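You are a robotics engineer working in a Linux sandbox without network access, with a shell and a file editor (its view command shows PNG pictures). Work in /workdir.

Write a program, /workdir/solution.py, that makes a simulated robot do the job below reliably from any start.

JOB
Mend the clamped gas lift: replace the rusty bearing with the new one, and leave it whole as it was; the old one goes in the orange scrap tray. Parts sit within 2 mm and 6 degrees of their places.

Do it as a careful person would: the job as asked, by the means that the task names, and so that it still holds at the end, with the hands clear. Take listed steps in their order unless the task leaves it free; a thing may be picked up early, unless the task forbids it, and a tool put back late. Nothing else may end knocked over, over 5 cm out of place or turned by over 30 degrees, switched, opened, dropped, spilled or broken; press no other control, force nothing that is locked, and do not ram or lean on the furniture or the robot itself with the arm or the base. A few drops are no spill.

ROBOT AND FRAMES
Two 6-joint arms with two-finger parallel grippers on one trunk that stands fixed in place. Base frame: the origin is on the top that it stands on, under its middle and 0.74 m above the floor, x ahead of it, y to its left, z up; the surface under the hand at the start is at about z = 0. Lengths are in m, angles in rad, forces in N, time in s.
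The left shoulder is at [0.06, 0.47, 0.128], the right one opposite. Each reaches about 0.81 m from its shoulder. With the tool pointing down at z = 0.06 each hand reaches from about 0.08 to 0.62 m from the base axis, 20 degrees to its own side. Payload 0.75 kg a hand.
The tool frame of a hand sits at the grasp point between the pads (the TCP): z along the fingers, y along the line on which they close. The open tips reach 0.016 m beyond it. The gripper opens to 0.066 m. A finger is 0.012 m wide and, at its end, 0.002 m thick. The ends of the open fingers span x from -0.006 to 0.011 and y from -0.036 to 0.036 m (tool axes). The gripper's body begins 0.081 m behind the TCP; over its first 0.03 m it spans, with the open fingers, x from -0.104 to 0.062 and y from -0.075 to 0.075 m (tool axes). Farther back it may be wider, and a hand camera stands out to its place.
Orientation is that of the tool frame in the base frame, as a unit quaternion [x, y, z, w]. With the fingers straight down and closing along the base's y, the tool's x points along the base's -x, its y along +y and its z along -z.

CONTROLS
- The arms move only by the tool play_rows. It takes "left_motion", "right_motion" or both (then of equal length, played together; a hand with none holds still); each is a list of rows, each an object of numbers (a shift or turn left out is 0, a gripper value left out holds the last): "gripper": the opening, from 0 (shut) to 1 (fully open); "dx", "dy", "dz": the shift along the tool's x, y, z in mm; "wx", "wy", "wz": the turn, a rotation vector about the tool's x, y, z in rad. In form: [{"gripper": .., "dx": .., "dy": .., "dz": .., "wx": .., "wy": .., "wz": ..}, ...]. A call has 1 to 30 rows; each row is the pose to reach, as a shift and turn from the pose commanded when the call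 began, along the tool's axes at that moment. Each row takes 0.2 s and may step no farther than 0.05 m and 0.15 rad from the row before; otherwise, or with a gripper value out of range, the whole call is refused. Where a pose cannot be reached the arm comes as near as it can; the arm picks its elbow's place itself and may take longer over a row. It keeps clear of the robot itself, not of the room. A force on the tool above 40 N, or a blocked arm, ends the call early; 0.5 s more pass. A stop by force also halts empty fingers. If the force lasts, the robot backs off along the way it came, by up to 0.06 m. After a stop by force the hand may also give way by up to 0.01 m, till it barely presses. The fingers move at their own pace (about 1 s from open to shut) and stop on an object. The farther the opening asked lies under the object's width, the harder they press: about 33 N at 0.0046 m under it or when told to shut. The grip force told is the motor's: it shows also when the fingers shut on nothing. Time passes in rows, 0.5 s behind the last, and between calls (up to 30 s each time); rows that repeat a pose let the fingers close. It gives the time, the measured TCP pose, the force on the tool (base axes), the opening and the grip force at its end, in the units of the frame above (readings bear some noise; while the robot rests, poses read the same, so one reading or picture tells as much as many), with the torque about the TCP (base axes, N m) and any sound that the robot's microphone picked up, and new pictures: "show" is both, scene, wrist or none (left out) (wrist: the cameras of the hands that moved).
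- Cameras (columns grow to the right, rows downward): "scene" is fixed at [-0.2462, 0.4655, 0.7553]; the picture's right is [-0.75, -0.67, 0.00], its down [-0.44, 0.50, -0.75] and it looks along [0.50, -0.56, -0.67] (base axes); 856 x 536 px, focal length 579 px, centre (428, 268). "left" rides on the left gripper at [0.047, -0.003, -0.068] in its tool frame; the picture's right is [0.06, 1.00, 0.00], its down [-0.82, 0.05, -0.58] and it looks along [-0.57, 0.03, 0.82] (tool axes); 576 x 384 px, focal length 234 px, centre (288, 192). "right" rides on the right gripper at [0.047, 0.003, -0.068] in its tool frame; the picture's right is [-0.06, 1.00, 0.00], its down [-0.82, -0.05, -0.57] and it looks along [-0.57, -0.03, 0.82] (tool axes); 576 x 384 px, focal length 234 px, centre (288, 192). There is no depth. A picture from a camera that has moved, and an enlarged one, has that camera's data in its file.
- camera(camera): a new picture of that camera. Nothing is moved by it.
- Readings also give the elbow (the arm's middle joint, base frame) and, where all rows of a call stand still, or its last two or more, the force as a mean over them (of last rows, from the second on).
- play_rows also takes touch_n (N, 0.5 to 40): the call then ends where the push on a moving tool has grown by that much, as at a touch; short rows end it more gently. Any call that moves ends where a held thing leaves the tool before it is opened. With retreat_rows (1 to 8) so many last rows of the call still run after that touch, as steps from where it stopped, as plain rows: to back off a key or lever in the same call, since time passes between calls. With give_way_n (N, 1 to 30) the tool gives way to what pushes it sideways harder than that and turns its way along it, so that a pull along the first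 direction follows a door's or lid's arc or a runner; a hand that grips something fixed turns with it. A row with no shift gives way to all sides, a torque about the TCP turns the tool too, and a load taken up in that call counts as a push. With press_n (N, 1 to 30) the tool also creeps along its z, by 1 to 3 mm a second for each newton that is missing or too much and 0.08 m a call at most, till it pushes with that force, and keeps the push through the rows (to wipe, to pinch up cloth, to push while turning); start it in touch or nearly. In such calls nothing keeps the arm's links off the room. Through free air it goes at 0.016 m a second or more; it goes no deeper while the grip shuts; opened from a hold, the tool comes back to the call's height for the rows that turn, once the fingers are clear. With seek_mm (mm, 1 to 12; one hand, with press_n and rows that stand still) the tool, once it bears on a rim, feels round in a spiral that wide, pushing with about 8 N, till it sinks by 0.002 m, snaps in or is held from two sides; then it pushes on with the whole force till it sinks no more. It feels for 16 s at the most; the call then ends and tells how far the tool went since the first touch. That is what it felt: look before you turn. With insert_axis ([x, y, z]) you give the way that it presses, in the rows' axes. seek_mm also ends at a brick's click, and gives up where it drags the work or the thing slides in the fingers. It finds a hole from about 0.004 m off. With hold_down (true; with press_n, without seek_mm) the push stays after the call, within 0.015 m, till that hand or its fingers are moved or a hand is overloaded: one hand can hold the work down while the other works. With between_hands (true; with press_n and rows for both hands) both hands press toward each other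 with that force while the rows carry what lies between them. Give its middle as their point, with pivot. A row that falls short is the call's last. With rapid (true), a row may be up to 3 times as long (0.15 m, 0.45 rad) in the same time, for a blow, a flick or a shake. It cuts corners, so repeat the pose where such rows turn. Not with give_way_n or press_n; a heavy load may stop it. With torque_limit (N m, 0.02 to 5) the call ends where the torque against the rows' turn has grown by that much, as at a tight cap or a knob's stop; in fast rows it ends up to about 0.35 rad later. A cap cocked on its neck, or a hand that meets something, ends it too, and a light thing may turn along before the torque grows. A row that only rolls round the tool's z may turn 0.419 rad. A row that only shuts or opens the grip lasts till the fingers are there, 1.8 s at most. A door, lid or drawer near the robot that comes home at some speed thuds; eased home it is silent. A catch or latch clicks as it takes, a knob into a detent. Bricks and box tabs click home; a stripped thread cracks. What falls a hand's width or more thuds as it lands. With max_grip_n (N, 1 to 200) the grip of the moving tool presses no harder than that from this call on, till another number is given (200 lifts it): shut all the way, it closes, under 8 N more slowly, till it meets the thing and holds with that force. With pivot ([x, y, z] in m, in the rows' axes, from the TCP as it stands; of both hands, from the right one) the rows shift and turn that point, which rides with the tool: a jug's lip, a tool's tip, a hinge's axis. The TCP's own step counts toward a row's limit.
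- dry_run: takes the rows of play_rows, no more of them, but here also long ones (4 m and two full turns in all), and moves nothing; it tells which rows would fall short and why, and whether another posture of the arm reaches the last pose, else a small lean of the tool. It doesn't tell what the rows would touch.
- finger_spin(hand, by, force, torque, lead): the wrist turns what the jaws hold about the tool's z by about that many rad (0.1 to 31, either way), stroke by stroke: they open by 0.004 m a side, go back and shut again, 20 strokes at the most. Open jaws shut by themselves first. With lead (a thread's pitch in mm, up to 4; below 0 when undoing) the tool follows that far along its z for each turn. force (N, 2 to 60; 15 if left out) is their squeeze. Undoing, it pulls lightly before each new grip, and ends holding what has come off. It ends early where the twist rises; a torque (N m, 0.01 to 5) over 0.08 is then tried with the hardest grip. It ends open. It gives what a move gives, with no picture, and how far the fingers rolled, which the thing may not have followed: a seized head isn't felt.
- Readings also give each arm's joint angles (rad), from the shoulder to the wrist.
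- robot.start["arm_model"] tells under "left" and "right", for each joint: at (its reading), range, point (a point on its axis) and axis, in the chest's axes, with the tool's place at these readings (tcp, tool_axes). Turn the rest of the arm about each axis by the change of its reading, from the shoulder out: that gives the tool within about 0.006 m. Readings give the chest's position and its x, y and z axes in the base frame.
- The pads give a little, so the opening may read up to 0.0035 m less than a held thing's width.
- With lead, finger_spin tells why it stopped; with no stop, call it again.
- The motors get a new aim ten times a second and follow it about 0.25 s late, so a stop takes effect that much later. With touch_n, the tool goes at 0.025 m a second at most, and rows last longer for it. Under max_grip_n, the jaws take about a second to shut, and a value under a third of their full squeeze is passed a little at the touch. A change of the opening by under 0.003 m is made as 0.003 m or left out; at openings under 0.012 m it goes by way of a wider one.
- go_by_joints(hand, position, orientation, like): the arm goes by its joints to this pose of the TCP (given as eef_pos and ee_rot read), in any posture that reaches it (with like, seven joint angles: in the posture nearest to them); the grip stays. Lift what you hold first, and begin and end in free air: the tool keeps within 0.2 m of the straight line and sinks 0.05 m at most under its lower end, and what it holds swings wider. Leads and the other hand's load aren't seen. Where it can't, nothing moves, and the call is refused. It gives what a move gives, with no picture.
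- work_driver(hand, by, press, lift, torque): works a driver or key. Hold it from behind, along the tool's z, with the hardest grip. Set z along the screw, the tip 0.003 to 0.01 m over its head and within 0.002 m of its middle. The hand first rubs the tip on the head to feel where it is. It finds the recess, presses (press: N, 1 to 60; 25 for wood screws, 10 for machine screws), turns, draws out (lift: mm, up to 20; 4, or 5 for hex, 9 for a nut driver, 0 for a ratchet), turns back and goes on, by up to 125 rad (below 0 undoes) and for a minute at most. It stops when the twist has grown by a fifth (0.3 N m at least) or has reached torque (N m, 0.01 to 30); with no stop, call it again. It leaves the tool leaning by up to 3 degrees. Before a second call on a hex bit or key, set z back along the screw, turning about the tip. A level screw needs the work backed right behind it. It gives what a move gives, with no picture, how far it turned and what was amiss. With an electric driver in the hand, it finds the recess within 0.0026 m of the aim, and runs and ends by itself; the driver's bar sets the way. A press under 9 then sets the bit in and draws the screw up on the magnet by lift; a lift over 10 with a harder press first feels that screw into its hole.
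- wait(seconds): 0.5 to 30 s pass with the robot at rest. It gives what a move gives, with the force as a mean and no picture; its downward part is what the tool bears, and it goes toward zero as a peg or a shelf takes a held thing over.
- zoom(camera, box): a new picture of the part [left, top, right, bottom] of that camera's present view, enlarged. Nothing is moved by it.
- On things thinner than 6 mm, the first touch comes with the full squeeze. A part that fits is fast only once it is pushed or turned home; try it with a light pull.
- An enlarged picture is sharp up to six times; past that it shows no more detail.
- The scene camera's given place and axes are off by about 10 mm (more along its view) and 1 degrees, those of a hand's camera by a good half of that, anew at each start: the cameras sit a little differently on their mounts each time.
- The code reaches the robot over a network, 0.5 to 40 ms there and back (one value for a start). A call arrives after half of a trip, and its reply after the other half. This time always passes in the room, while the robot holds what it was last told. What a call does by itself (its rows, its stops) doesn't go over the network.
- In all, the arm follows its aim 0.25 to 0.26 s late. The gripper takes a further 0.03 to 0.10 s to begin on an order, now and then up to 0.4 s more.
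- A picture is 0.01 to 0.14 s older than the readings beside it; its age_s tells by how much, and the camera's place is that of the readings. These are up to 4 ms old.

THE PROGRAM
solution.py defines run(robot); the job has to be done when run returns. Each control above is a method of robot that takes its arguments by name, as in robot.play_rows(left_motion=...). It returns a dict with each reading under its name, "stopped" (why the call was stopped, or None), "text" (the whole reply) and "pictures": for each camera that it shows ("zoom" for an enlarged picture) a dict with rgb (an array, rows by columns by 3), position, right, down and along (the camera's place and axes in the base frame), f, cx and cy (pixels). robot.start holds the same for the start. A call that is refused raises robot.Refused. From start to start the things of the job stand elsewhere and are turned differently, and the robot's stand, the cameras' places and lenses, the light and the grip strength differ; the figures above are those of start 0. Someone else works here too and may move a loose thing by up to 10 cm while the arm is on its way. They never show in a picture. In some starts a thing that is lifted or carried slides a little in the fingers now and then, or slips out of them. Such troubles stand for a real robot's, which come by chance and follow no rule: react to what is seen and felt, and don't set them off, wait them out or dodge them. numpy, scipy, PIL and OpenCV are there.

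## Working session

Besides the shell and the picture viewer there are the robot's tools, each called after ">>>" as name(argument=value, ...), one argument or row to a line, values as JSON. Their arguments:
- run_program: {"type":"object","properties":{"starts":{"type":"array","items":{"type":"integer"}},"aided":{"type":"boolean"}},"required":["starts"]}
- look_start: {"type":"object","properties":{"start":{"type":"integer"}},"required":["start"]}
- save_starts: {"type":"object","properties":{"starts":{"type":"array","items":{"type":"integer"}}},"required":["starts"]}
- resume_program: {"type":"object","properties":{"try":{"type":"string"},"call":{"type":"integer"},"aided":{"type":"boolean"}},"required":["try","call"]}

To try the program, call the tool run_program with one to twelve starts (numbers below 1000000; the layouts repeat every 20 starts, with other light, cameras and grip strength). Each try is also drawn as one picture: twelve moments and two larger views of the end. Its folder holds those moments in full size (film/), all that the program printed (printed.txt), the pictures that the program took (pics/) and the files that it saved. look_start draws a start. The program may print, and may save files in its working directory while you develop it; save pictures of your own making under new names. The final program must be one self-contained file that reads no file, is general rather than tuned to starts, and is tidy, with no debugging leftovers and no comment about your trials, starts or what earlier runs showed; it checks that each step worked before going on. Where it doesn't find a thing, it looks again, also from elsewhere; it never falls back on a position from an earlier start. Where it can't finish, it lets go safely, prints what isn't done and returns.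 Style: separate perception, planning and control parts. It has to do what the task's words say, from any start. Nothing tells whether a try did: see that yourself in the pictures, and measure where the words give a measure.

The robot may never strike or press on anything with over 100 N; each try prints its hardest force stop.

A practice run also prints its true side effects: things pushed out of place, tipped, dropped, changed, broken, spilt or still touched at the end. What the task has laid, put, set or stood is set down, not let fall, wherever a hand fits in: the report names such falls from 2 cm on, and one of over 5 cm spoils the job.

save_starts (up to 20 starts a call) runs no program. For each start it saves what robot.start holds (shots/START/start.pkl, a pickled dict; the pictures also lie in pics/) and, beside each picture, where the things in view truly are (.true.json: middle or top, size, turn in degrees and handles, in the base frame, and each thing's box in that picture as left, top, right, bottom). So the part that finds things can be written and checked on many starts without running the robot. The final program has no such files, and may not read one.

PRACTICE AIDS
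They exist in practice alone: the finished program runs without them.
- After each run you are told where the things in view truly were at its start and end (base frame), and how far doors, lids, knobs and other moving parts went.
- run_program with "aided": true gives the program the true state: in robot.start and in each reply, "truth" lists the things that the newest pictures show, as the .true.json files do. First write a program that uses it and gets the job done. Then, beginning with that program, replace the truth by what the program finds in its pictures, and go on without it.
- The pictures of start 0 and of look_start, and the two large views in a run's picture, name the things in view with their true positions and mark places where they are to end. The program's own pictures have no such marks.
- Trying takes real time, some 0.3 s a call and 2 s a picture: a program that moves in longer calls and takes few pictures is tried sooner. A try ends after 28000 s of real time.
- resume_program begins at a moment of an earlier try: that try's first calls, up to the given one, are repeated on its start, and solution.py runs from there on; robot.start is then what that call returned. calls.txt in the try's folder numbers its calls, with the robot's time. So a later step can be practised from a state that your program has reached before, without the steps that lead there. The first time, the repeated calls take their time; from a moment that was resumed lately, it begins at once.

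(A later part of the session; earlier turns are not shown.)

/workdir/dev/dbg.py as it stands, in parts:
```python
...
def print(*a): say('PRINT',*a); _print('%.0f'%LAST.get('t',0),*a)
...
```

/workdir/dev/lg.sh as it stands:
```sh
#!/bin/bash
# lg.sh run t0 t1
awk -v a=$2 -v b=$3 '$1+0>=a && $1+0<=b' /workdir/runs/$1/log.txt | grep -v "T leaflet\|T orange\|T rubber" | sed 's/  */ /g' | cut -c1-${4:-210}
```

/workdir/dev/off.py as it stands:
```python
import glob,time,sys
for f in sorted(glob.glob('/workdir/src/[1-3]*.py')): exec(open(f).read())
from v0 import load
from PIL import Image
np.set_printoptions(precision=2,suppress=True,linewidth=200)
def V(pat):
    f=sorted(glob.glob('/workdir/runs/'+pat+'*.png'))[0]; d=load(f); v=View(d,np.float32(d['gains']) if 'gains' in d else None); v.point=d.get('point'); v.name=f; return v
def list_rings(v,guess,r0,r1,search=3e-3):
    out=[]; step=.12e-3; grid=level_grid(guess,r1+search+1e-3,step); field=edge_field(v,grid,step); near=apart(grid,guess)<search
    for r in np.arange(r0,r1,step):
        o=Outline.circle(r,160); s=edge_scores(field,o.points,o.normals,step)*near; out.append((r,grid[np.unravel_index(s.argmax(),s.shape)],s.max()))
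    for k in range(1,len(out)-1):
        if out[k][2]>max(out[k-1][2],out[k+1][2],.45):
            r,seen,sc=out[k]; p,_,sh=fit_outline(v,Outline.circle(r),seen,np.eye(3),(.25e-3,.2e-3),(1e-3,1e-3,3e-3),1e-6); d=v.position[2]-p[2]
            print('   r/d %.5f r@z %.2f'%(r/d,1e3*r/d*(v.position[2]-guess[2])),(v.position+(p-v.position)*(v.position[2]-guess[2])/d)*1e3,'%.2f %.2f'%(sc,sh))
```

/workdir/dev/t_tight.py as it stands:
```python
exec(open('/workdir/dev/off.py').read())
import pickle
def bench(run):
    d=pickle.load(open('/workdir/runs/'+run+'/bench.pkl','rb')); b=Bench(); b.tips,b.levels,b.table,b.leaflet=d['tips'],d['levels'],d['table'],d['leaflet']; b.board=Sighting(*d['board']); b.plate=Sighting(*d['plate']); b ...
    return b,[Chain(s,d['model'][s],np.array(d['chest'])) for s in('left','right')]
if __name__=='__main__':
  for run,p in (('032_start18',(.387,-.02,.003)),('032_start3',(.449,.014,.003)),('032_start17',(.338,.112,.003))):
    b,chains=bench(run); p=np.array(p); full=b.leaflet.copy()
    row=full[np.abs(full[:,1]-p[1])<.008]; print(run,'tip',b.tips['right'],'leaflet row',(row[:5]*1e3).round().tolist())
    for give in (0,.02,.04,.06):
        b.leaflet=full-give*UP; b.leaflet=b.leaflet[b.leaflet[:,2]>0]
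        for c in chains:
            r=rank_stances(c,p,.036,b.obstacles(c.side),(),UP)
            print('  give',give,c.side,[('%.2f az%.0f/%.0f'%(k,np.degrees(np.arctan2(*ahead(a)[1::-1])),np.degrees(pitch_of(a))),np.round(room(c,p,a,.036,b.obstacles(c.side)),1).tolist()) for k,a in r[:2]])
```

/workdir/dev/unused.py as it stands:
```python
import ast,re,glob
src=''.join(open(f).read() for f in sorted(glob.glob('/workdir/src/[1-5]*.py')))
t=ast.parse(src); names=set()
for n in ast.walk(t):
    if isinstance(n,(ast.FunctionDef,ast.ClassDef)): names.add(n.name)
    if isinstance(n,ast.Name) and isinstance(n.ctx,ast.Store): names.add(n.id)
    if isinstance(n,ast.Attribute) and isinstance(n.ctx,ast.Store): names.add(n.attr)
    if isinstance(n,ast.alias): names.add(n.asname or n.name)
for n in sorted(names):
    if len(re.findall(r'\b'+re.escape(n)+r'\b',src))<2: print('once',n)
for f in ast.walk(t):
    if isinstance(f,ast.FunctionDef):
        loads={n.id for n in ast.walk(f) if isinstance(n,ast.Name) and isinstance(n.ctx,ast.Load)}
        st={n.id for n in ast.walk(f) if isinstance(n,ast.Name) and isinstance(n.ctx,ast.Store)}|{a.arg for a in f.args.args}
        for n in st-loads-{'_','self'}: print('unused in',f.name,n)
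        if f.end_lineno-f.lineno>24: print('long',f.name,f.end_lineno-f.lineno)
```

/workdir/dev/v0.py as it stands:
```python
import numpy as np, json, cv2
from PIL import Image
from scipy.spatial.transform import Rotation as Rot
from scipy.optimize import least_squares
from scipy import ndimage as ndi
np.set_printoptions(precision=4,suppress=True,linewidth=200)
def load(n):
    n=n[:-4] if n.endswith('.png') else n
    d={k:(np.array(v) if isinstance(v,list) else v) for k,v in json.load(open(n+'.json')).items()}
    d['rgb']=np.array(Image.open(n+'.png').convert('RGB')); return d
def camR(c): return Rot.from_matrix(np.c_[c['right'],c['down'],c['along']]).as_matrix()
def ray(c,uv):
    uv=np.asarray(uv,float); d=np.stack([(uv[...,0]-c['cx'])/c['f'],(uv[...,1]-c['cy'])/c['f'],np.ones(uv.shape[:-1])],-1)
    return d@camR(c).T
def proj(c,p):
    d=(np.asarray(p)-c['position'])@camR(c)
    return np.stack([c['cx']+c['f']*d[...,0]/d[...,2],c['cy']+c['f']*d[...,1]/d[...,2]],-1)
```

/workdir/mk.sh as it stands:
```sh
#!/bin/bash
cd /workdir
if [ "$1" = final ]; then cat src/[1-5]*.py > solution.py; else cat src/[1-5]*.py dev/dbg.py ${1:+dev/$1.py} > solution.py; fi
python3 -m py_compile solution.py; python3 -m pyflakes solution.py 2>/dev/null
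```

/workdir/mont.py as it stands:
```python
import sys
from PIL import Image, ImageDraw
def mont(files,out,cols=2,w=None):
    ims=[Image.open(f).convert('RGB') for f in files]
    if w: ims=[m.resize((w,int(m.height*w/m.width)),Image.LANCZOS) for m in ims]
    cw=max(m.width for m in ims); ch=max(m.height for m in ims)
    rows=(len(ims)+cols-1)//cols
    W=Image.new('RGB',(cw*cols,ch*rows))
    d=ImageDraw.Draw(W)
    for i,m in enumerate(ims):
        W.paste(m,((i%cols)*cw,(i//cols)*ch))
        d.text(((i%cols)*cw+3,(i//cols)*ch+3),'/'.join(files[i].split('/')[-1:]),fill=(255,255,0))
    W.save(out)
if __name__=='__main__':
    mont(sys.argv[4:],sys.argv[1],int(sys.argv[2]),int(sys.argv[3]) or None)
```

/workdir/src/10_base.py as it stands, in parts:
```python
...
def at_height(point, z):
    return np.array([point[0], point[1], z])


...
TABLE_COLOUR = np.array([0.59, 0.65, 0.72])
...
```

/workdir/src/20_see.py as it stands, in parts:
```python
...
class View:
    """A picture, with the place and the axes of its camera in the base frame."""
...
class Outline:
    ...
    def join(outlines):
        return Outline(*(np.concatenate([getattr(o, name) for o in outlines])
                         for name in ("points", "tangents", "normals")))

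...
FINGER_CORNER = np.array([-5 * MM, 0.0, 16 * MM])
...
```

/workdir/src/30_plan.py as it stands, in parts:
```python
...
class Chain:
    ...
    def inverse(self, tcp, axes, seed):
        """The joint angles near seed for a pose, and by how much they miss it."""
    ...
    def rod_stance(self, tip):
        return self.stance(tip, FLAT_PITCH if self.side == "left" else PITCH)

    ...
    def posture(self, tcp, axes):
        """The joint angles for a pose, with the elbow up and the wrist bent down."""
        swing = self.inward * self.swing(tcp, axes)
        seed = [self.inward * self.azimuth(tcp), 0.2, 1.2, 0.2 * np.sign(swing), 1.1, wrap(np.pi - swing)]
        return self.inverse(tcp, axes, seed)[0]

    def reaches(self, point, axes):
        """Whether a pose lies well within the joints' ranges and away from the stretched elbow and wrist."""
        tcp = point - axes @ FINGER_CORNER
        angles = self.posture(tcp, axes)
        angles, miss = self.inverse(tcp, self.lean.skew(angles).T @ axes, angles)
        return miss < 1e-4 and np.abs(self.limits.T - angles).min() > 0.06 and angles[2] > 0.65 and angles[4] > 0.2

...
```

>>> save_starts(
  starts=[500,501,502,503,504,505,506,507,508,509,510,511,512,513,514,515,516,517,518,519],
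)

```text
shots/500: start.pkl, pics/000_scene.true.json, pics/000_right.true.json, pics/000_left.true.json
shots/501: start.pkl, pics/000_scene.true.json, pics/000_right.true.json, pics/000_left.true.json
shots/502: start.pkl, pics/000_scene.true.json, pics/000_right.true.json, pics/000_left.true.json
shots/503: start.pkl, pics/000_scene.true.json, pics/000_right.true.json, pics/000_left.true.json
shots/504: start.pkl, pics/000_scene.true.json, pics/000_right.true.json, pics/000_left.true.json
shots/505: start.pkl, pics/000_scene.true.json, pics/000_right.true.json, pics/000_left.true.json
shots/506: start.pkl, pics/000_scene.true.json, pics/000_right.true.json, pics/000_left.true.json
shots/507: start.pkl, pics/000_scene.true.json, pics/000_right.true.json, pics/000_left.true.json
shots/508: start.pkl, pics/000_scene.true.json, pics/000_right.true.json, pics/000_left.true.json
shots/509: start.pkl, pics/000_scene.true.json, pics/000_right.true.json, pics/000_left.true.json
shots/510: start.pkl, pics/000_scene.true.json, pics/000_right.true.json, pics/000_left.true.json
shots/511: start.pkl, pics/000_scene.true.json, pics/000_right.true.json, pics/000_left.true.json
shots/512: start.pkl, pics/000_scene.true.json, pics/000_right.true.json, pics/000_left.true.json
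shots/513: start.pkl, pics/000_scene.true.json, pics/000_right.true.json, pics/000_left.true.json
shots/514: start.pkl, pics/000_scene.true.json, pics/000_right.true.json, pics/000_left.true.json
shots/515: start.pkl, pics/000_scene.true.json, pics/000_right.true.json, pics/000_left.true.json
shots/516: start.pkl, pics/000_scene.true.json, pics/000_right.true.json, pics/000_left.true.json
shots/517: start.pkl, pics/000_scene.true.json, pics/000_right.true.json, pics/000_left.true.json
shots/518: start.pkl, pics/000_scene.true.json, pics/000_right.true.json, pics/000_left.true.json
shots/519: start.pkl, pics/000_scene.true.json, pics/000_right.true.json, pics/000_left.true.json
```

>>> save_starts(
  starts=[520,521,522,523,524,525,526,527,528,529,530,531,532,533,534,535,536,537,538,539],
)

```text
shots/520: start.pkl, pics/000_scene.true.json, pics/000_right.true.json, pics/000_left.true.json
shots/521: start.pkl, pics/000_scene.true.json, pics/000_right.true.json, pics/000_left.true.json
shots/522: start.pkl, pics/000_scene.true.json, pics/000_right.true.json, pics/000_left.true.json
shots/523: start.pkl, pics/000_scene.true.json, pics/000_right.true.json, pics/000_left.true.json
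shots/524: start.pkl, pics/000_scene.true.json, pics/000_right.true.json, pics/000_left.true.json
shots/525: start.pkl, pics/000_scene.true.json, pics/000_right.true.json, pics/000_left.true.json
shots/526: start.pkl, pics/000_scene.true.json, pics/000_right.true.json, pics/000_left.true.json
shots/527: start.pkl, pics/000_scene.true.json, pics/000_right.true.json, pics/000_left.true.json
shots/528: start.pkl, pics/000_scene.true.json, pics/000_right.true.json, pics/000_left.true.json
shots/529: start.pkl, pics/000_scene.true.json, pics/000_right.true.json, pics/000_left.true.json
shots/530: start.pkl, pics/000_scene.true.json, pics/000_right.true.json, pics/000_left.true.json
shots/531: start.pkl, pics/000_scene.true.json, pics/000_right.true.json, pics/000_left.true.json
shots/532: start.pkl, pics/000_scene.true.json, pics/000_right.true.json, pics/000_left.true.json
shots/533: start.pkl, pics/000_scene.true.json, pics/000_right.true.json, pics/000_left.true.json
shots/534: start.pkl, pics/000_scene.true.json, pics/000_right.true.json, pics/000_left.true.json
shots/535: start.pkl, pics/000_scene.true.json, pics/000_right.true.json, pics/000_left.true.json
shots/536: start.pkl, pics/000_scene.true.json, pics/000_right.true.json, pics/000_left.true.json
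shots/537: start.pkl, pics/000_scene.true.json, pics/000_right.true.json, pics/000_left.true.json
shots/538: start.pkl, pics/000_scene.true.json, pics/000_right.true.json, pics/000_left.true.json
shots/539: start.pkl, pics/000_scene.true.json, pics/000_right.true.json, pics/000_left.true.json
```

>>> save_starts(
  starts=[540,541,542,543,544,545,546,547,548,549,550,551,552,553,554,555,556,557,558,559],
)

```text
shots/540: start.pkl, pics/000_scene.true.json, pics/000_right.true.json, pics/000_left.true.json
shots/541: start.pkl, pics/000_scene.true.json, pics/000_right.true.json, pics/000_left.true.json
shots/542: start.pkl, pics/000_scene.true.json, pics/000_right.true.json, pics/000_left.true.json
shots/543: start.pkl, pics/000_scene.true.json, pics/000_right.true.json, pics/000_left.true.json
shots/544: start.pkl, pics/000_scene.true.json, pics/000_right.true.json, pics/000_left.true.json
shots/545: start.pkl, pics/000_scene.true.json, pics/000_right.true.json, pics/000_left.true.json
shots/546: start.pkl, pics/000_scene.true.json, pics/000_right.true.json, pics/000_left.true.json
shots/547: start.pkl, pics/000_scene.true.json, pics/000_right.true.json, pics/000_left.true.json
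shots/548: start.pkl, pics/000_scene.true.json, pics/000_right.true.json, pics/000_left.true.json
shots/549: start.pkl, pics/000_scene.true.json, pics/000_right.true.json, pics/000_left.true.json
shots/550: start.pkl, pics/000_scene.true.json, pics/000_right.true.json, pics/000_left.true.json
shots/551: start.pkl, pics/000_scene.true.json, pics/000_right.true.json, pics/000_left.true.json
shots/552: start.pkl, pics/000_scene.true.json, pics/000_right.true.json, pics/000_left.true.json
shots/553: start.pkl, pics/000_scene.true.json, pics/000_right.true.json, pics/000_left.true.json
shots/554: start.pkl, pics/000_scene.true.json, pics/000_right.true.json, pics/000_left.true.json
shots/555: start.pkl, pics/000_scene.true.json, pics/000_right.true.json, pics/000_left.true.json
shots/556: start.pkl, pics/000_scene.true.json, pics/000_right.true.json, pics/000_left.true.json
shots/557: start.pkl, pics/000_scene.true.json, pics/000_right.true.json, pics/000_left.true.json
shots/558: start.pkl, pics/000_scene.true.json, pics/000_right.true.json, pics/000_left.true.json
shots/559: start.pkl, pics/000_scene.true.json, pics/000_right.true.json, pics/000_left.true.json
```

>>> save_starts(
  starts=[560,561,562,563,564,565,566,567,568,569,570,571,572,573,574,575,576,577,578,579],
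)

```text
shots/560: start.pkl, pics/000_scene.true.json, pics/000_right.true.json, pics/000_left.true.json
shots/561: start.pkl, pics/000_scene.true.json, pics/000_right.true.json, pics/000_left.true.json
shots/562: start.pkl, pics/000_scene.true.json, pics/000_right.true.json, pics/000_left.true.json
shots/563: start.pkl, pics/000_scene.true.json, pics/000_right.true.json, pics/000_left.true.json
shots/564: start.pkl, pics/000_scene.true.json, pics/000_right.true.json, pics/000_left.true.json
shots/565: start.pkl, pics/000_scene.true.json, pics/000_right.true.json, pics/000_left.true.json
shots/566: start.pkl, pics/000_scene.true.json, pics/000_right.true.json, pics/000_left.true.json
shots/567: start.pkl, pics/000_scene.true.json, pics/000_right.true.json, pics/000_left.true.json
shots/568: start.pkl, pics/000_scene.true.json, pics/000_right.true.json, pics/000_left.true.json
shots/569: start.pkl, pics/000_scene.true.json, pics/000_right.true.json, pics/000_left.true.json
shots/570: start.pkl, pics/000_scene.true.json, pics/000_right.true.json, pics/000_left.true.json
shots/571: start.pkl, pics/000_scene.true.json, pics/000_right.true.json, pics/000_left.true.json
shots/572: start.pkl, pics/000_scene.true.json, pics/000_right.true.json, pics/000_left.true.json
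shots/573: start.pkl, pics/000_scene.true.json, pics/000_right.true.json, pics/000_left.true.json
shots/574: start.pkl, pics/000_scene.true.json, pics/000_right.true.json, pics/000_left.true.json
shots/575: start.pkl, pics/000_scene.true.json, pics/000_right.true.json, pics/000_left.true.json
shots/576: start.pkl, pics/000_scene.true.json, pics/000_right.true.json, pics/000_left.true.json
shots/577: start.pkl, pics/000_scene.true.json, pics/000_right.true.json, pics/000_left.true.json
shots/578: start.pkl, pics/000_scene.true.json, pics/000_right.true.json, pics/000_left.true.json
shots/579: start.pkl, pics/000_scene.true.json, pics/000_right.true.json, pics/000_left.true.json
```

>>> save_starts(
  starts=[580,581,582,583,584,585,586,587,588,589,590,591,592,593,594,595,596,597,598,491],
)

```text
shots/580: start.pkl, pics/000_scene.true.json, pics/000_right.true.json, pics/000_left.true.json
shots/581: start.pkl, pics/000_scene.true.json, pics/000_right.true.json, pics/000_left.true.json
shots/582: start.pkl, pics/000_scene.true.json, pics/000_right.true.json, pics/000_left.true.json
shots/583: start.pkl, pics/000_scene.true.json, pics/000_right.true.json, pics/000_left.true.json
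shots/584: start.pkl, pics/000_scene.true.json, pics/000_right.true.json, pics/000_left.true.json
shots/585: start.pkl, pics/000_scene.true.json, pics/000_right.true.json, pics/000_left.true.json
shots/586: start.pkl, pics/000_scene.true.json, pics/000_right.true.json, pics/000_left.true.json
shots/587: start.pkl, pics/000_scene.true.json, pics/000_right.true.json, pics/000_left.true.json
shots/588: start.pkl, pics/000_scene.true.json, pics/000_right.true.json, pics/000_left.true.json
shots/589: start.pkl, pics/000_scene.true.json, pics/000_right.true.json, pics/000_left.true.json
shots/590: start.pkl, pics/000_scene.true.json, pics/000_right.true.json, pics/000_left.true.json
shots/591: start.pkl, pics/000_scene.true.json, pics/000_right.true.json, pics/000_left.true.json
shots/592: start.pkl, pics/000_scene.true.json, pics/000_right.true.json, pics/000_left.true.json
shots/593: start.pkl, pics/000_scene.true.json, pics/000_right.true.json, pics/000_left.true.json
shots/594: start.pkl, pics/000_scene.true.json, pics/000_right.true.json, pics/000_left.true.json
shots/595: start.pkl, pics/000_scene.true.json, pics/000_right.true.json, pics/000_left.true.json
shots/596: start.pkl, pics/000_scene.true.json, pics/000_right.true.json, pics/000_left.true.json
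shots/597: start.pkl, pics/000_scene.true.json, pics/000_right.true.json, pics/000_left.true.json
shots/598: start.pkl, pics/000_scene.true.json, pics/000_right.true.json, pics/000_left.true.json
shots/491: start.pkl, pics/000_scene.true.json, pics/000_right.true.json, pics/000_left.true.json
```

```bash
cd /workdir/dev && cat > t_ext.py <<'E'
exec(open('/workdir/dev/off.py').read())
import pickle,os
D={}
for n in sorted(map(int,os.listdir('/workdir/shots'))):
    s=pickle.load(open(f'/workdir/shots/{n}/start.pkl','rb'))
    for cam in ('right','left','scene'):
        v=View(s['pictures'][cam]); c=TABLE_COLOUR/v.gains; g=v.rgb.mean(-1)
        hp=g-cv2.GaussianBlur(g,(0,0),1.5); noise=np.median(np.abs(hp[g>100]))
        gr=np.hypot(*np.gradient(cv2.GaussianBlur(g,(0,0),.5))); gr2=np.hypot(*np.gradient(cv2.GaussianBlur(g,(0,0),2.5))); m=gr2>np.percentile(gr2,99)
        D[n,cam]=dict(red=c[0],mean=c.mean(),warm=c[0]/c[2],green=2*c[1]/(c[0]+c[2]),noise=noise,sharp=np.percentile(gr[m],90)/gr2[m].mean(),clip=(v.rgb.max(-1)>250).mean())
for cam in ('right','left'):
    for k in ('red','warm','green','noise','sharp','clip'):
        o=sorted((d[k],n) for (n,c),d in D.items() if c==cam); f=lambda l:' '.join('%d:%.3g'%(n,x) for x,n in l)
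        print(cam,k,'low',f(o[:3]),'| high',f(o[::-1][:6 if k in('red','clip') else 3]))
bad=[]
for n in sorted({n for n,_ in D}):
    s=pickle.load(open(f'/workdir/shots/{n}/start.pkl','rb')); v=View(s['pictures']['scene'])
    r=[f(v) is None for f in (find_lift,find_board,find_tray)]
    if any(r): bad.append((n,''.join(c for c,x in zip('LBT',r) if x)))
print('not in scene view:',bad)
E
python3 t_ext.py
```

```text
right red low 528:123 549:126 567:128 | high 491:219 525:204 534:198 13:198 585:194 563:194
right warm low 567:0.692 505:0.694 543:0.737 | high 314:1.12 562:0.968 525:0.967
right green low 546:0.953 517:0.963 539:0.964 | high 522:1.03 562:1.02 334:1.02
right noise low 491:0.44 567:0.455 500:0.472 | high 306:1.7 8:1.67 9:1.67
right sharp low 372:2.45 346:2.46 533:2.48 | high 517:4.65 306:4.62 591:4.61
right clip low 0:0 9:0 16:0 | high 491:0.584 534:0.415 585:0.351 525:0.176 575:0.174 12:0.158
left red low 357:131 583:135 378:139 | high 4:234 562:227 330:225 547:221 302:220 584:213
left warm low 378:0.702 518:0.714 377:0.732 | high 307:0.955 551:0.952 526:0.947
left green low 509:0.962 316:0.963 365:0.97 | high 555:1.03 302:1.03 320:1.02
left noise low 354:0.467 505:0.487 542:0.502 | high 491:1.68 597:1.68 513:1.64
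left sharp low 355:2.34 555:2.37 529:2.39 | high 507:4.56 544:4.51 347:4.49
left clip low 1:0 2:0 5:0 | high 4:0.483 330:0.464 302:0.446 562:0.39 547:0.382 584:0.368
not in scene view: [(11, 'B'), (14, 'B'), (301, 'T'), (308, 'T'), (345, 'T'), (364, 'B'), (524, 'T'), (525, 'T'), (561, 'T'), (564, 'B'), (565, 'B'), (566, 'B'), (568, 'B'), (580, 'B'), (588, 'T'), (593, 'B')]
```

>>> run_program(
  starts=[491,534,585,525,528,567,314,562,330,306,533,555],
  aided=true,
)

```text
start 491: the program ran to its end; ended at 829 s after 548 calls; force stops 0; side effects: none; picture: runs/060_start491/film.png
truly, at the start (base frame, m): new bearing middle [0.284, -0.3, 0.01], turned -84.0 degrees; outer tube middle [0.3, -0.1, 0.133], turned -90.0 degrees; brass washer middle [0.3, -0.1, 0.196], turned -90.0 degrees; retaining cap middle [0.3, -0.1, 0.207], turned -90.0 degrees; orange scrap tray top [0.158, 0.138, 0.004], turned -105.0 degrees; leaflet middle [0.546, -0.022, 0.133], turned -90.0 degrees
truly, at the end (base frame, m): outer tube middle [0.3, -0.1, 0.133], turned -87.0 degrees; brass washer middle [0.3, -0.1, 0.196], turned -82.0 degrees; retaining cap middle [0.3, -0.1, 0.207], turned -105.0 degrees; rusty bearing middle [0.157, 0.135, 0.008], turned -96.0 degrees; orange scrap tray top [0.156, 0.137, 0.004], turned -104.0 degrees
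829 The lift is mended, and the rusty bearing lies in the tray.
829 END cpu 50

start 534: the program ran to its end; ended at 848 s after 535 calls; force stops 0; side effects: none; picture: runs/060_start534/film.png
truly, at the start (base frame, m): new bearing middle [0.189, -0.174, 0.01], turned -79.0 degrees; outer tube middle [0.2, 0.0, 0.133], turned -90.0 degrees; brass washer middle [0.2, 0.0, 0.196], turned -90.0 degrees; retaining cap middle [0.2, 0.0, 0.207], turned -90.0 degrees; orange scrap tray top [0.226, 0.132, 0.004], turned -103.0 degrees; leaflet middle [0.476, 0.052, 0.133], turned -96.0 degrees
truly, at the end (base frame, m): outer tube middle [0.2, 0.001, 0.133], turned -85.0 degrees; brass washer middle [0.2, 0.0, 0.196], turned -106.0 degrees; retaining cap middle [0.2, 0.0, 0.207], turned -84.0 degrees; rusty bearing middle [0.229, 0.127, 0.008], turned -82.0 degrees; orange scrap tray top [0.226, 0.13, 0.004], turned -102.0 degrees
493 Trying to put on the thrust washer: it has slipped out of the fingers
848 The lift is mended, and the rusty bearing lies in the tray.
848 END cpu 39

start 585: the program ran to its end; ended at 1036 s after 685 calls; force stops 0; side effects: none; picture: runs/060_start585/film.png
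truly, at the start (base frame, m): new bearing middle [0.29, -0.226, 0.01], turned -79.0 degrees; outer tube middle [0.3, -0.05, 0.133], turned -90.0 degrees; brass washer middle [0.3, -0.05, 0.196], turned -90.0 degrees; retaining cap middle [0.3, -0.05, 0.207], turned -90.0 degrees; orange scrap tray top [0.198, 0.138, 0.004], turned -59.0 degrees; leaflet middle [0.522, -0.037, 0.133], turned -73.0 degrees
truly, at the end (base frame, m): outer tube middle [0.3, -0.049, 0.133], turned -95.0 degrees; brass washer middle [0.3, -0.05, 0.196], turned -75.0 degrees; retaining cap middle [0.3, -0.05, 0.207], turned 98.0 degrees; rusty bearing middle [0.199, 0.131, 0.008], turned -87.0 degrees; orange scrap tray top [0.2, 0.136, 0.004], turned -59.0 degrees
471 Trying to put on the thrust washer: it has slipped out of the fingers
758 Trying to put on the retaining cap: it has slipped out of the fingers
1036 The lift is mended, and the rusty bearing lies in the tray.
1036 END cpu 62

start 525: the program ran to its end; ended at 825 s after 540 calls; force stops 0; side effects: none; picture: runs/060_start525/film.png
truly, at the start (base frame, m): new bearing middle [0.29, -0.226, 0.01], turned -79.0 degrees; outer tube middle [0.3, -0.05, 0.133], turned -90.0 degrees; brass washer middle [0.3, -0.05, 0.196], turned -90.0 degrees; retaining cap middle [0.3, -0.05, 0.207], turned -90.0 degrees; orange scrap tray top [0.198, 0.138, 0.004], turned -59.0 degrees; leaflet middle [0.522, -0.037, 0.133], turned -73.0 degrees
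truly, at the end (base frame, m): outer tube middle [0.3, -0.049, 0.133], turned -93.0 degrees; brass washer middle [0.3, -0.05, 0.196], turned -75.0 degrees; retaining cap middle [0.3, -0.05, 0.207], turned -98.0 degrees; rusty bearing middle [0.197, 0.134, 0.008], turned -86.0 degrees; orange scrap tray top [0.197, 0.136, 0.004], turned -59.0 degrees
486 Trying to put on the thrust washer: it has slipped out of the fingers
825 The lift is mended, and the rusty bearing lies in the tray.
825 END cpu 40

start 528: the program ran to its end; ended at 844 s after 545 calls; force stops 0; side effects: none; picture: runs/060_start528/film.png
truly, at the start (base frame, m): new bearing middle [0.228, -0.312, 0.01], turned -87.0 degrees; outer tube middle [0.25, -0.1, 0.133], turned -90.0 degrees; brass washer middle [0.25, -0.1, 0.196], turned -90.0 degrees; retaining cap middle [0.25, -0.1, 0.207], turned -90.0 degrees; orange scrap tray top [0.279, 0.156, 0.004], turned -102.0 degrees; leaflet middle [0.5, -0.134, 0.133], turned -81.0 degrees
truly, at the end (base frame, m): outer tube middle [0.251, -0.1, 0.133], turned -95.0 degrees; brass washer middle [0.25, -0.1, 0.196], turned -74.0 degrees; retaining cap middle [0.25, -0.1, 0.207], turned -96.0 degrees; rusty bearing middle [0.28, 0.152, 0.008], turned -78.0 degrees; orange scrap tray top [0.28, 0.154, 0.004], turned -102.0 degrees; leaflet middle [0.5, -0.134, 0.133], turned -81.0 degrees; orange scrap tray middle [0.28, 0.154, 0.014], turned -102.0 degrees
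258 Trying to take off the cushion ring: the washer clings to it
844 The lift is mended, and the rusty bearing lies in the tray.
844 END cpu 42

start 567: the program ran to its end; ended at 838 s after 548 calls; force stops 0; side effects: none; picture: runs/060_start567/film.png
truly, at the start (base frame, m): new bearing middle [0.229, -0.306, 0.01], turned -103.0 degrees; outer tube middle [0.25, -0.1, 0.133], turned -90.0 degrees; brass washer middle [0.25, -0.1, 0.196], turned -90.0 degrees; retaining cap middle [0.25, -0.1, 0.207], turned -90.0 degrees; orange scrap tray top [0.203, 0.033, 0.004], turned -97.0 degrees
truly, at the end (base frame, m): outer tube middle [0.25, -0.1, 0.133], turned -97.0 degrees; brass washer middle [0.25, -0.1, 0.196], turned -119.0 degrees; retaining cap middle [0.25, -0.1, 0.207], turned -97.0 degrees; rusty bearing middle [0.203, 0.029, 0.008], turned -93.0 degrees; orange scrap tray top [0.203, 0.033, 0.004], turned -97.0 degrees
838 The lift is mended, and the rusty bearing lies in the tray.
838 END cpu 34

start 314: the program ran to its end; ended at 888 s after 577 calls; force stops 0; side effects: none; picture: runs/060_start314/film.png
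truly, at the start (base frame, m): new bearing middle [0.189, -0.174, 0.01], turned -79.0 degrees; outer tube middle [0.2, 0.0, 0.133], turned -90.0 degrees; brass washer middle [0.2, 0.0, 0.196], turned -90.0 degrees; retaining cap middle [0.2, 0.0, 0.207], turned -90.0 degrees; orange scrap tray top [0.226, 0.132, 0.004], turned -103.0 degrees; leaflet middle [0.476, 0.052, 0.133], turned -96.0 degrees; orange scrap tray middle [0.226, 0.132, 0.014], turned -103.0 degrees
truly, at the end (base frame, m): outer tube middle [0.2, 0.0, 0.133], turned -93.0 degrees; brass washer middle [0.2, 0.0, 0.196], turned -105.0 degrees; retaining cap middle [0.2, 0.0, 0.207], turned -85.0 degrees; rusty bearing middle [0.227, 0.128, 0.008], turned -83.0 degrees; orange scrap tray top [0.226, 0.13, 0.004], turned -103.0 degrees
407 Trying to put on the new bearing: it isn't where it should be
506 Trying to put on the thrust washer: it has slipped out of the fingers
611 Trying to put on the cushion ring: it has slipped out of the fingers
888 The lift is mended, and the rusty bearing lies in the tray.
888 END cpu 42

start 562: the program ran to its end; ended at 862 s after 553 calls; force stops 0; side effects: none; picture: runs/060_start562/film.png
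truly, at the start (base frame, m): new bearing middle [0.205, -0.21, 0.022], turned -90.0 degrees; outer tube middle [0.25, -0.05, 0.133], turned -90.0 degrees; brass washer middle [0.25, -0.05, 0.196], turned -90.0 degrees; retaining cap middle [0.25, -0.05, 0.207], turned -90.0 degrees; orange scrap tray top [0.203, 0.181, 0.004], turned -62.0 degrees; orange scrap tray middle [0.203, 0.181, 0.014], turned -62.0 degrees
truly, at the end (base frame, m): outer tube middle [0.251, -0.049, 0.133], turned -96.0 degrees; brass washer middle [0.25, -0.05, 0.196], turned -96.0 degrees; retaining cap middle [0.25, -0.05, 0.207], turned -95.0 degrees; rusty bearing middle [0.204, 0.172, 0.008], turned -40.0 degrees; orange scrap tray top [0.205, 0.177, 0.004], turned -62.0 degrees; orange scrap tray middle [0.205, 0.177, 0.014], turned -62.0 degrees
862 The lift is mended, and the rusty bearing lies in the tray.
862 END cpu 37

start 330: the program ran to its end; ended at 840 s after 538 calls; force stops 0; side effects: none; picture: runs/060_start330/film.png
truly, at the start (base frame, m): new bearing middle [0.273, -0.175, 0.01], turned -72.0 degrees; outer tube middle [0.3, 0.0, 0.133], turned -90.0 degrees; brass washer middle [0.3, 0.0, 0.196], turned -90.0 degrees; retaining cap middle [0.3, 0.0, 0.207], turned -90.0 degrees; orange scrap tray top [0.271, 0.154, 0.004], turned -123.0 degrees; orange scrap tray middle [0.271, 0.154, 0.014], turned -123.0 degrees
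truly, at the end (base frame, m): outer tube middle [0.3, 0.0, 0.133], turned -97.0 degrees; brass washer middle [0.3, 0.0, 0.196], turned -72.0 degrees; retaining cap middle [0.3, 0.0, 0.207], turned -97.0 degrees; rusty bearing middle [0.276, 0.147, 0.008], turned 27.0 degrees; orange scrap tray top [0.273, 0.151, 0.004], turned -123.0 degrees; orange scrap tray middle [0.273, 0.151, 0.014], turned -123.0 degrees
840 The lift is mended, and the rusty bearing lies in the tray.
840 END cpu 37

start 306: the program ran to its end; ended at 921 s after 597 calls; force stops 0; side effects: none; picture: runs/060_start306/film.png
truly, at the start (base frame, m): new bearing middle [0.283, -0.155, 0.01], turned -91.0 degrees; outer tube middle [0.3, 0.0, 0.133], turned -90.0 degrees; brass washer middle [0.3, 0.0, 0.196], turned -90.0 degrees; retaining cap middle [0.3, 0.0, 0.207], turned -90.0 degrees; orange scrap tray top [0.285, 0.257, 0.004], turned -117.0 degrees; orange scrap tray middle [0.285, 0.257, 0.014], turned -117.0 degrees; leaflet middle [0.55, 0.12, 0.133], turned -102.0 degrees
truly, at the end (base frame, m): outer tube middle [0.3, 0.001, 0.133], turned -93.0 degrees; brass washer middle [0.3, 0.0, 0.196], turned -75.0 degrees; retaining cap middle [0.3, 0.0, 0.207], turned -98.0 degrees; rusty bearing middle [0.282, 0.252, 0.008], turned -61.0 degrees; orange scrap tray top [0.284, 0.256, 0.004], turned -116.0 degrees; orange scrap tray middle [0.284, 0.256, 0.014], turned -116.0 degrees; leaflet middle [0.55, 0.12, 0.133], turned -102.0 degrees
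270 Trying to take off the cushion ring: it has slipped out of the fingers
576 Trying to put on the thrust washer: it has slipped out of the fingers
921 The lift is mended, and the rusty bearing lies in the tray.
921 END cpu 39

start 533: the program ran to its end; ended at 879 s after 561 calls; force stops 0; side effects: none; picture: runs/060_start533/film.png
truly, at the start (base frame, m): new bearing middle [0.283, -0.2, 0.01], turned -83.0 degrees; outer tube middle [0.3, 0.0, 0.133], turned -90.0 degrees; brass washer middle [0.3, 0.0, 0.196], turned -90.0 degrees; retaining cap middle [0.3, 0.0, 0.207], turned -90.0 degrees; orange scrap tray top [0.29, 0.212, 0.004], turned -113.0 degrees; orange scrap tray middle [0.29, 0.212, 0.014], turned -113.0 degrees
truly, at the end (base frame, m): outer tube middle [0.3, 0.001, 0.133], turned -100.0 degrees; brass washer middle [0.3, 0.0, 0.196], turned -78.0 degrees; retaining cap middle [0.3, 0.0, 0.207], turned -99.0 degrees; rusty bearing middle [0.289, 0.198, 0.008], turned -78.0 degrees; orange scrap tray top [0.29, 0.209, 0.004], turned -113.0 degrees; orange scrap tray middle [0.29, 0.209, 0.014], turned -113.0 degrees; leaflet middle [0.529, 0.119, 0.133], turned -87.0 degrees
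270 Trying to take off the cushion ring: it has slipped out of the fingers
879 The lift is mended, and the rusty bearing lies in the tray.
879 END cpu 35

start 555: the program ran to its end; ended at 1564 s after 1074 calls; force stops 0; side effects: none; picture: runs/060_start555/film.png
truly, at the start (base frame, m): new bearing middle [0.255, -0.26, 0.022], turned -90.0 degrees; outer tube middle [0.3, -0.1, 0.133], turned -90.0 degrees; brass washer middle [0.3, -0.1, 0.196], turned -90.0 degrees; retaining cap middle [0.3, -0.1, 0.207], turned -90.0 degrees; orange scrap tray top [0.213, 0.058, 0.004], turned -79.0 degrees; leaflet middle [0.523, -0.142, 0.133], turned -108.0 degrees
truly, at the end (base frame, m): outer tube middle [0.301, -0.1, 0.133], turned -82.0 degrees; brass washer middle [0.3, -0.1, 0.196], turned -85.0 degrees; retaining cap middle [0.3, -0.1, 0.207], turned -88.0 degrees; rusty bearing middle [0.218, 0.056, 0.008], turned -103.0 degrees; orange scrap tray top [0.213, 0.057, 0.004], turned -79.0 degrees; leaflet middle [0.523, -0.142, 0.133], turned -108.0 degrees
324 Trying to put the rusty bearing into the tray: it isn't where it should be
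1020 Trying to put the rusty bearing into the tray: it isn't on the table
1564 The lift is mended, and the rusty bearing lies in the tray.
1564 END cpu 575
```

```bash
cd /workdir && dev/lg.sh 060_start555 318 332 200 | grep -v "settle\|T " | head -16; dev/lg.sh 060_start555 960 1060 200 | grep -v "settle\|T \|pic \|locate\|LOCATE\|spot_part\|-> None" | tail -22; n=$(dev/lg.sh 060_start555 318 332 200 | grep " pic " | head -2 | sed 's/.*pic \([0-9]*\).*/\1/'); python3 mont.py m.png 2 600 $(for k in $n; do ls runs/060_start555/0${k}_*.png; done)
```

```text
 322.4 #214 HOVER left rusty bearing [299.2 -99.7 175.2] az-87/40 0.006
 323.9 #216 pic 49 at [ 300.8 -100.4 191. ]
 323.9 #216 find_part rusty bearing [299.2 -99.7 175.2] 0.008 0.006 -> None
 323.9 #216 RECOVER rusty bearing
 326.0 #218 LOOK_ON_ROD left rusty bearing
 328.9 #221 pic 50 at [ 301. -100.1 221.7]
 328.9 #221 find_part rusty bearing [299.2 -99.7 191.7] 0.008 0.019 -> None
 328.9 #221 SCRAP rusty bearing
 328.9 #221 FETCH left rusty bearing
 328.9 #221 SEARCH left rusty bearing
 328.9 #221 LOOK_OVER left rusty bearing [ 300.2 -100.9 2.2]
 330.8 #222 LOCATE left rusty bearing [ 300.2 -100.9 2.2] 0.250
 330.8 #223 pic 51 at [286.9 -66.9 251.1]
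 330.8 #223 spot_part -> 
 330.8 #224 pic 52 at [286.9 -66.8 251.1]
 330.8 #224 find_part rusty bearing [259.1 17. 2.2] 0.005 0.025 -> None
1019.9 #725 set_down -> <[ 465.4 -491.9 -3.7] tilt 0.0 sh 1.00>
1019.9 #725 lay_aside -> <[ 465.4 -491.9 -3.7] tilt 0.0 sh 1.00>
1019.9 #725 RECOVER rusty bearing
1022.0 #727 LOOK_ON_ROD right rusty bearing
1030.0 #730 SCRAP rusty bearing
1030.0 #730 FETCH left rusty bearing
1030.0 #730 SEARCH left rusty bearing
1030.0 #730 LOOK_OVER right rusty bearing [ 463.6 -490.3 -1.4]
1035.5 #733 find_part rusty bearing [ 447.1 -430. -1.4] 0.005 0.025 -> <[ 446. -429. -1.3] tilt 0.0 sh 0.94>
1035.5 #733 look_over -> <[ 446. -429. -1.3] tilt 0.0 sh 0.94>
1035.5 #733 LOOK_OVER right rusty bearing [ 446. -429. -1.3]
1037.5 #736 find_part rusty bearing [ 450.1 -430.3 -1.4] 0.005 0.025 -> <[ 450.1 -430.5 -1.7] tilt 0.0 sh 1.00>
1037.5 #736 look_over -> <[ 450.1 -430.5 -1.7] tilt 0.0 sh 1.00>
1037.5 #736 search -> <[ 450.1 -430.5 -1.7] tilt 0.0 sh 1.00>
1037.5 #736 PICK_UP left rusty bearing <[ 450.1 -430.5 -1.7] tilt 0.0 sh 1.00>
1037.5 #736 best_stance left [ 450.1 -430.5 -5.7] 0.035 [ -0. -0. 1000.] -> inf None
1037.5 #737 best_stance right [ 450.1 -430.5 -5.7] 0.035 [ -0. -0. 1000.] -> 0.052 az26/30
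1043.1 #740 find_part rusty bearing [ 450.1 -430.5 -1.7] 0.030 0.020 -> <[ 450.6 -423.6 -0.6] tilt 0.0 sh 1.00>
1043.1 #740 HOVER right rusty bearing [ 450.6 -423.6 -0.6] az26/30 0.008
1045.6 #743 find_part rusty bearing [ 450.6 -423.6 -0.6] 0.008 0.008 -> <[ 451.8 -420.9 0. ] tilt 0.0 sh 1.00>
1045.6 #743 hover -> <[ 451.8 -420.9 0. ] tilt 0.0 sh 1.00>
1053.1 #748 sink True [[0.7 0.4 -0.4 F0] [-0.3 -1.3 0.4 F-1] [0.2 -0.5 0.3 F0] [-0.8 -0.2 -0.1 F-1] [0.3 0.5 0.4 F-1]] off [-0.3 -0.5 -0.4] at [ 450.5 -421.8 -2.4] F [-1.2, -0.3, -0.7]
```

View /workdir/m.png

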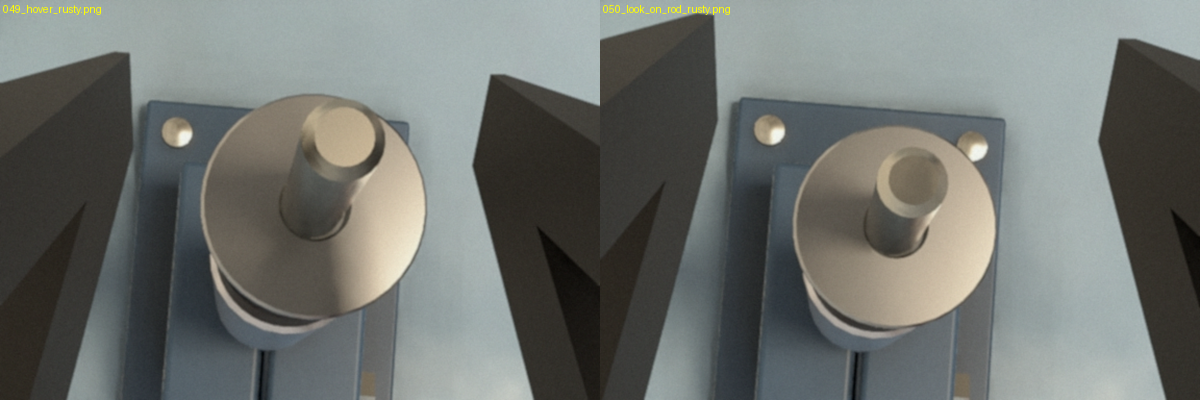

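```bash
cd /workdir/dev && cat > t.py <<'E'
exec(open('/workdir/dev/t_tight.py').read().split("\nif __name__")[0])
b,ch=bench('060_start555')
for c in ch:
    print(c.side)
    for x in (.15,.2,.25,.3,.35):
        row=[]
        for y in (-.15,-.1,-.05,0,.05,.1):
            tip=np.array([x,y,.207]); a=c.rod_stance(tip)
            zs=(.175,.265) if c.side=='left' else (.145,.31,.30)
            ok=all(c.reaches(at_height(tip,z),a) for z in zs)
            miss=max(c.inverse(at_height(tip,z)-a@FINGER_CORNER,a,c.posture(at_height(tip,z)-a@FINGER_CORNER,a))[1] for z in zs)
            row.append('ok' if ok else 'tight' if miss<1e-4 else '%.0fmm'%(miss*1e3))
        print('  x',x,row)
E
python3 t.py; cd ..; grep -ho "T outer tube \[[^]]*\]" -m1 runs/05[234]*/log.txt | sort | uniq -c
```

```text
left
  x 0.15 ['ok', 'ok', 'ok', 'ok', 'ok', 'ok']
  x 0.2 ['tight', 'ok', 'ok', 'ok', 'ok', 'ok']
  x 0.25 ['0mm', 'ok', 'ok', 'ok', 'ok', 'ok']
  x 0.3 ['16mm', 'ok', 'ok', 'ok', 'ok', 'ok']
  x 0.35 ['32mm', 'tight', 'ok', 'ok', 'ok', 'ok']
right
  x 0.15 ['ok', 'ok', 'ok', 'ok', 'ok', '2mm']
  x 0.2 ['ok', 'ok', 'ok', 'ok', 'ok', '11mm']
  x 0.25 ['ok', 'ok', 'ok', 'ok', 'ok', '22mm']
  x 0.3 ['ok', 'ok', 'ok', 'ok', 'tight', '36mm']
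  x 0.35 ['ok', 'ok', 'ok', 'ok', '17mm', '52mm']
      2 T outer tube [0.2, 0.0, 0.133]
      2 T outer tube [0.25, -0.05, 0.133]
      6 T outer tube [0.25, -0.1, 0.133]
      1 T outer tube [0.25, 0.05, 0.133]
      6 T outer tube [0.3, -0.05, 0.133]
      6 T outer tube [0.3, -0.1, 0.133]
     13 T outer tube [0.3, 0.0, 0.133]
```

```bash
cd /workdir && rm -rf old/src_v10 && cp -r src old/src_v10 && ./mk.sh final && python3 dev/unused.py; wc -l solution.py; awk 'length>120' solution.py | wc -l; grep -n "open(\|truth\|pickle\|json\|import \|print(\|TODO\|debug" solution.py; grep -n -i "#.*\(start\|trial\|run \)" solution.py; cp solution.py old/final_061.py
```

```text
1595 solution.py
0
6:from collections import namedtuple
7:from contextlib import suppress
8:from itertools import islice, product
10:import cv2
11:import numpy as np
12:from scipy import ndimage
13:from scipy.spatial.transform import Rotation
1563:                print(f"Trying to {name}: {mishap}")
1589:                print(f"Stopped: {failure}. Not done: {', '.join(name for name, _, _ in steps[done:])}.")
1591:        print("The lift is mended, and the rusty bearing lies in the tray.")
```

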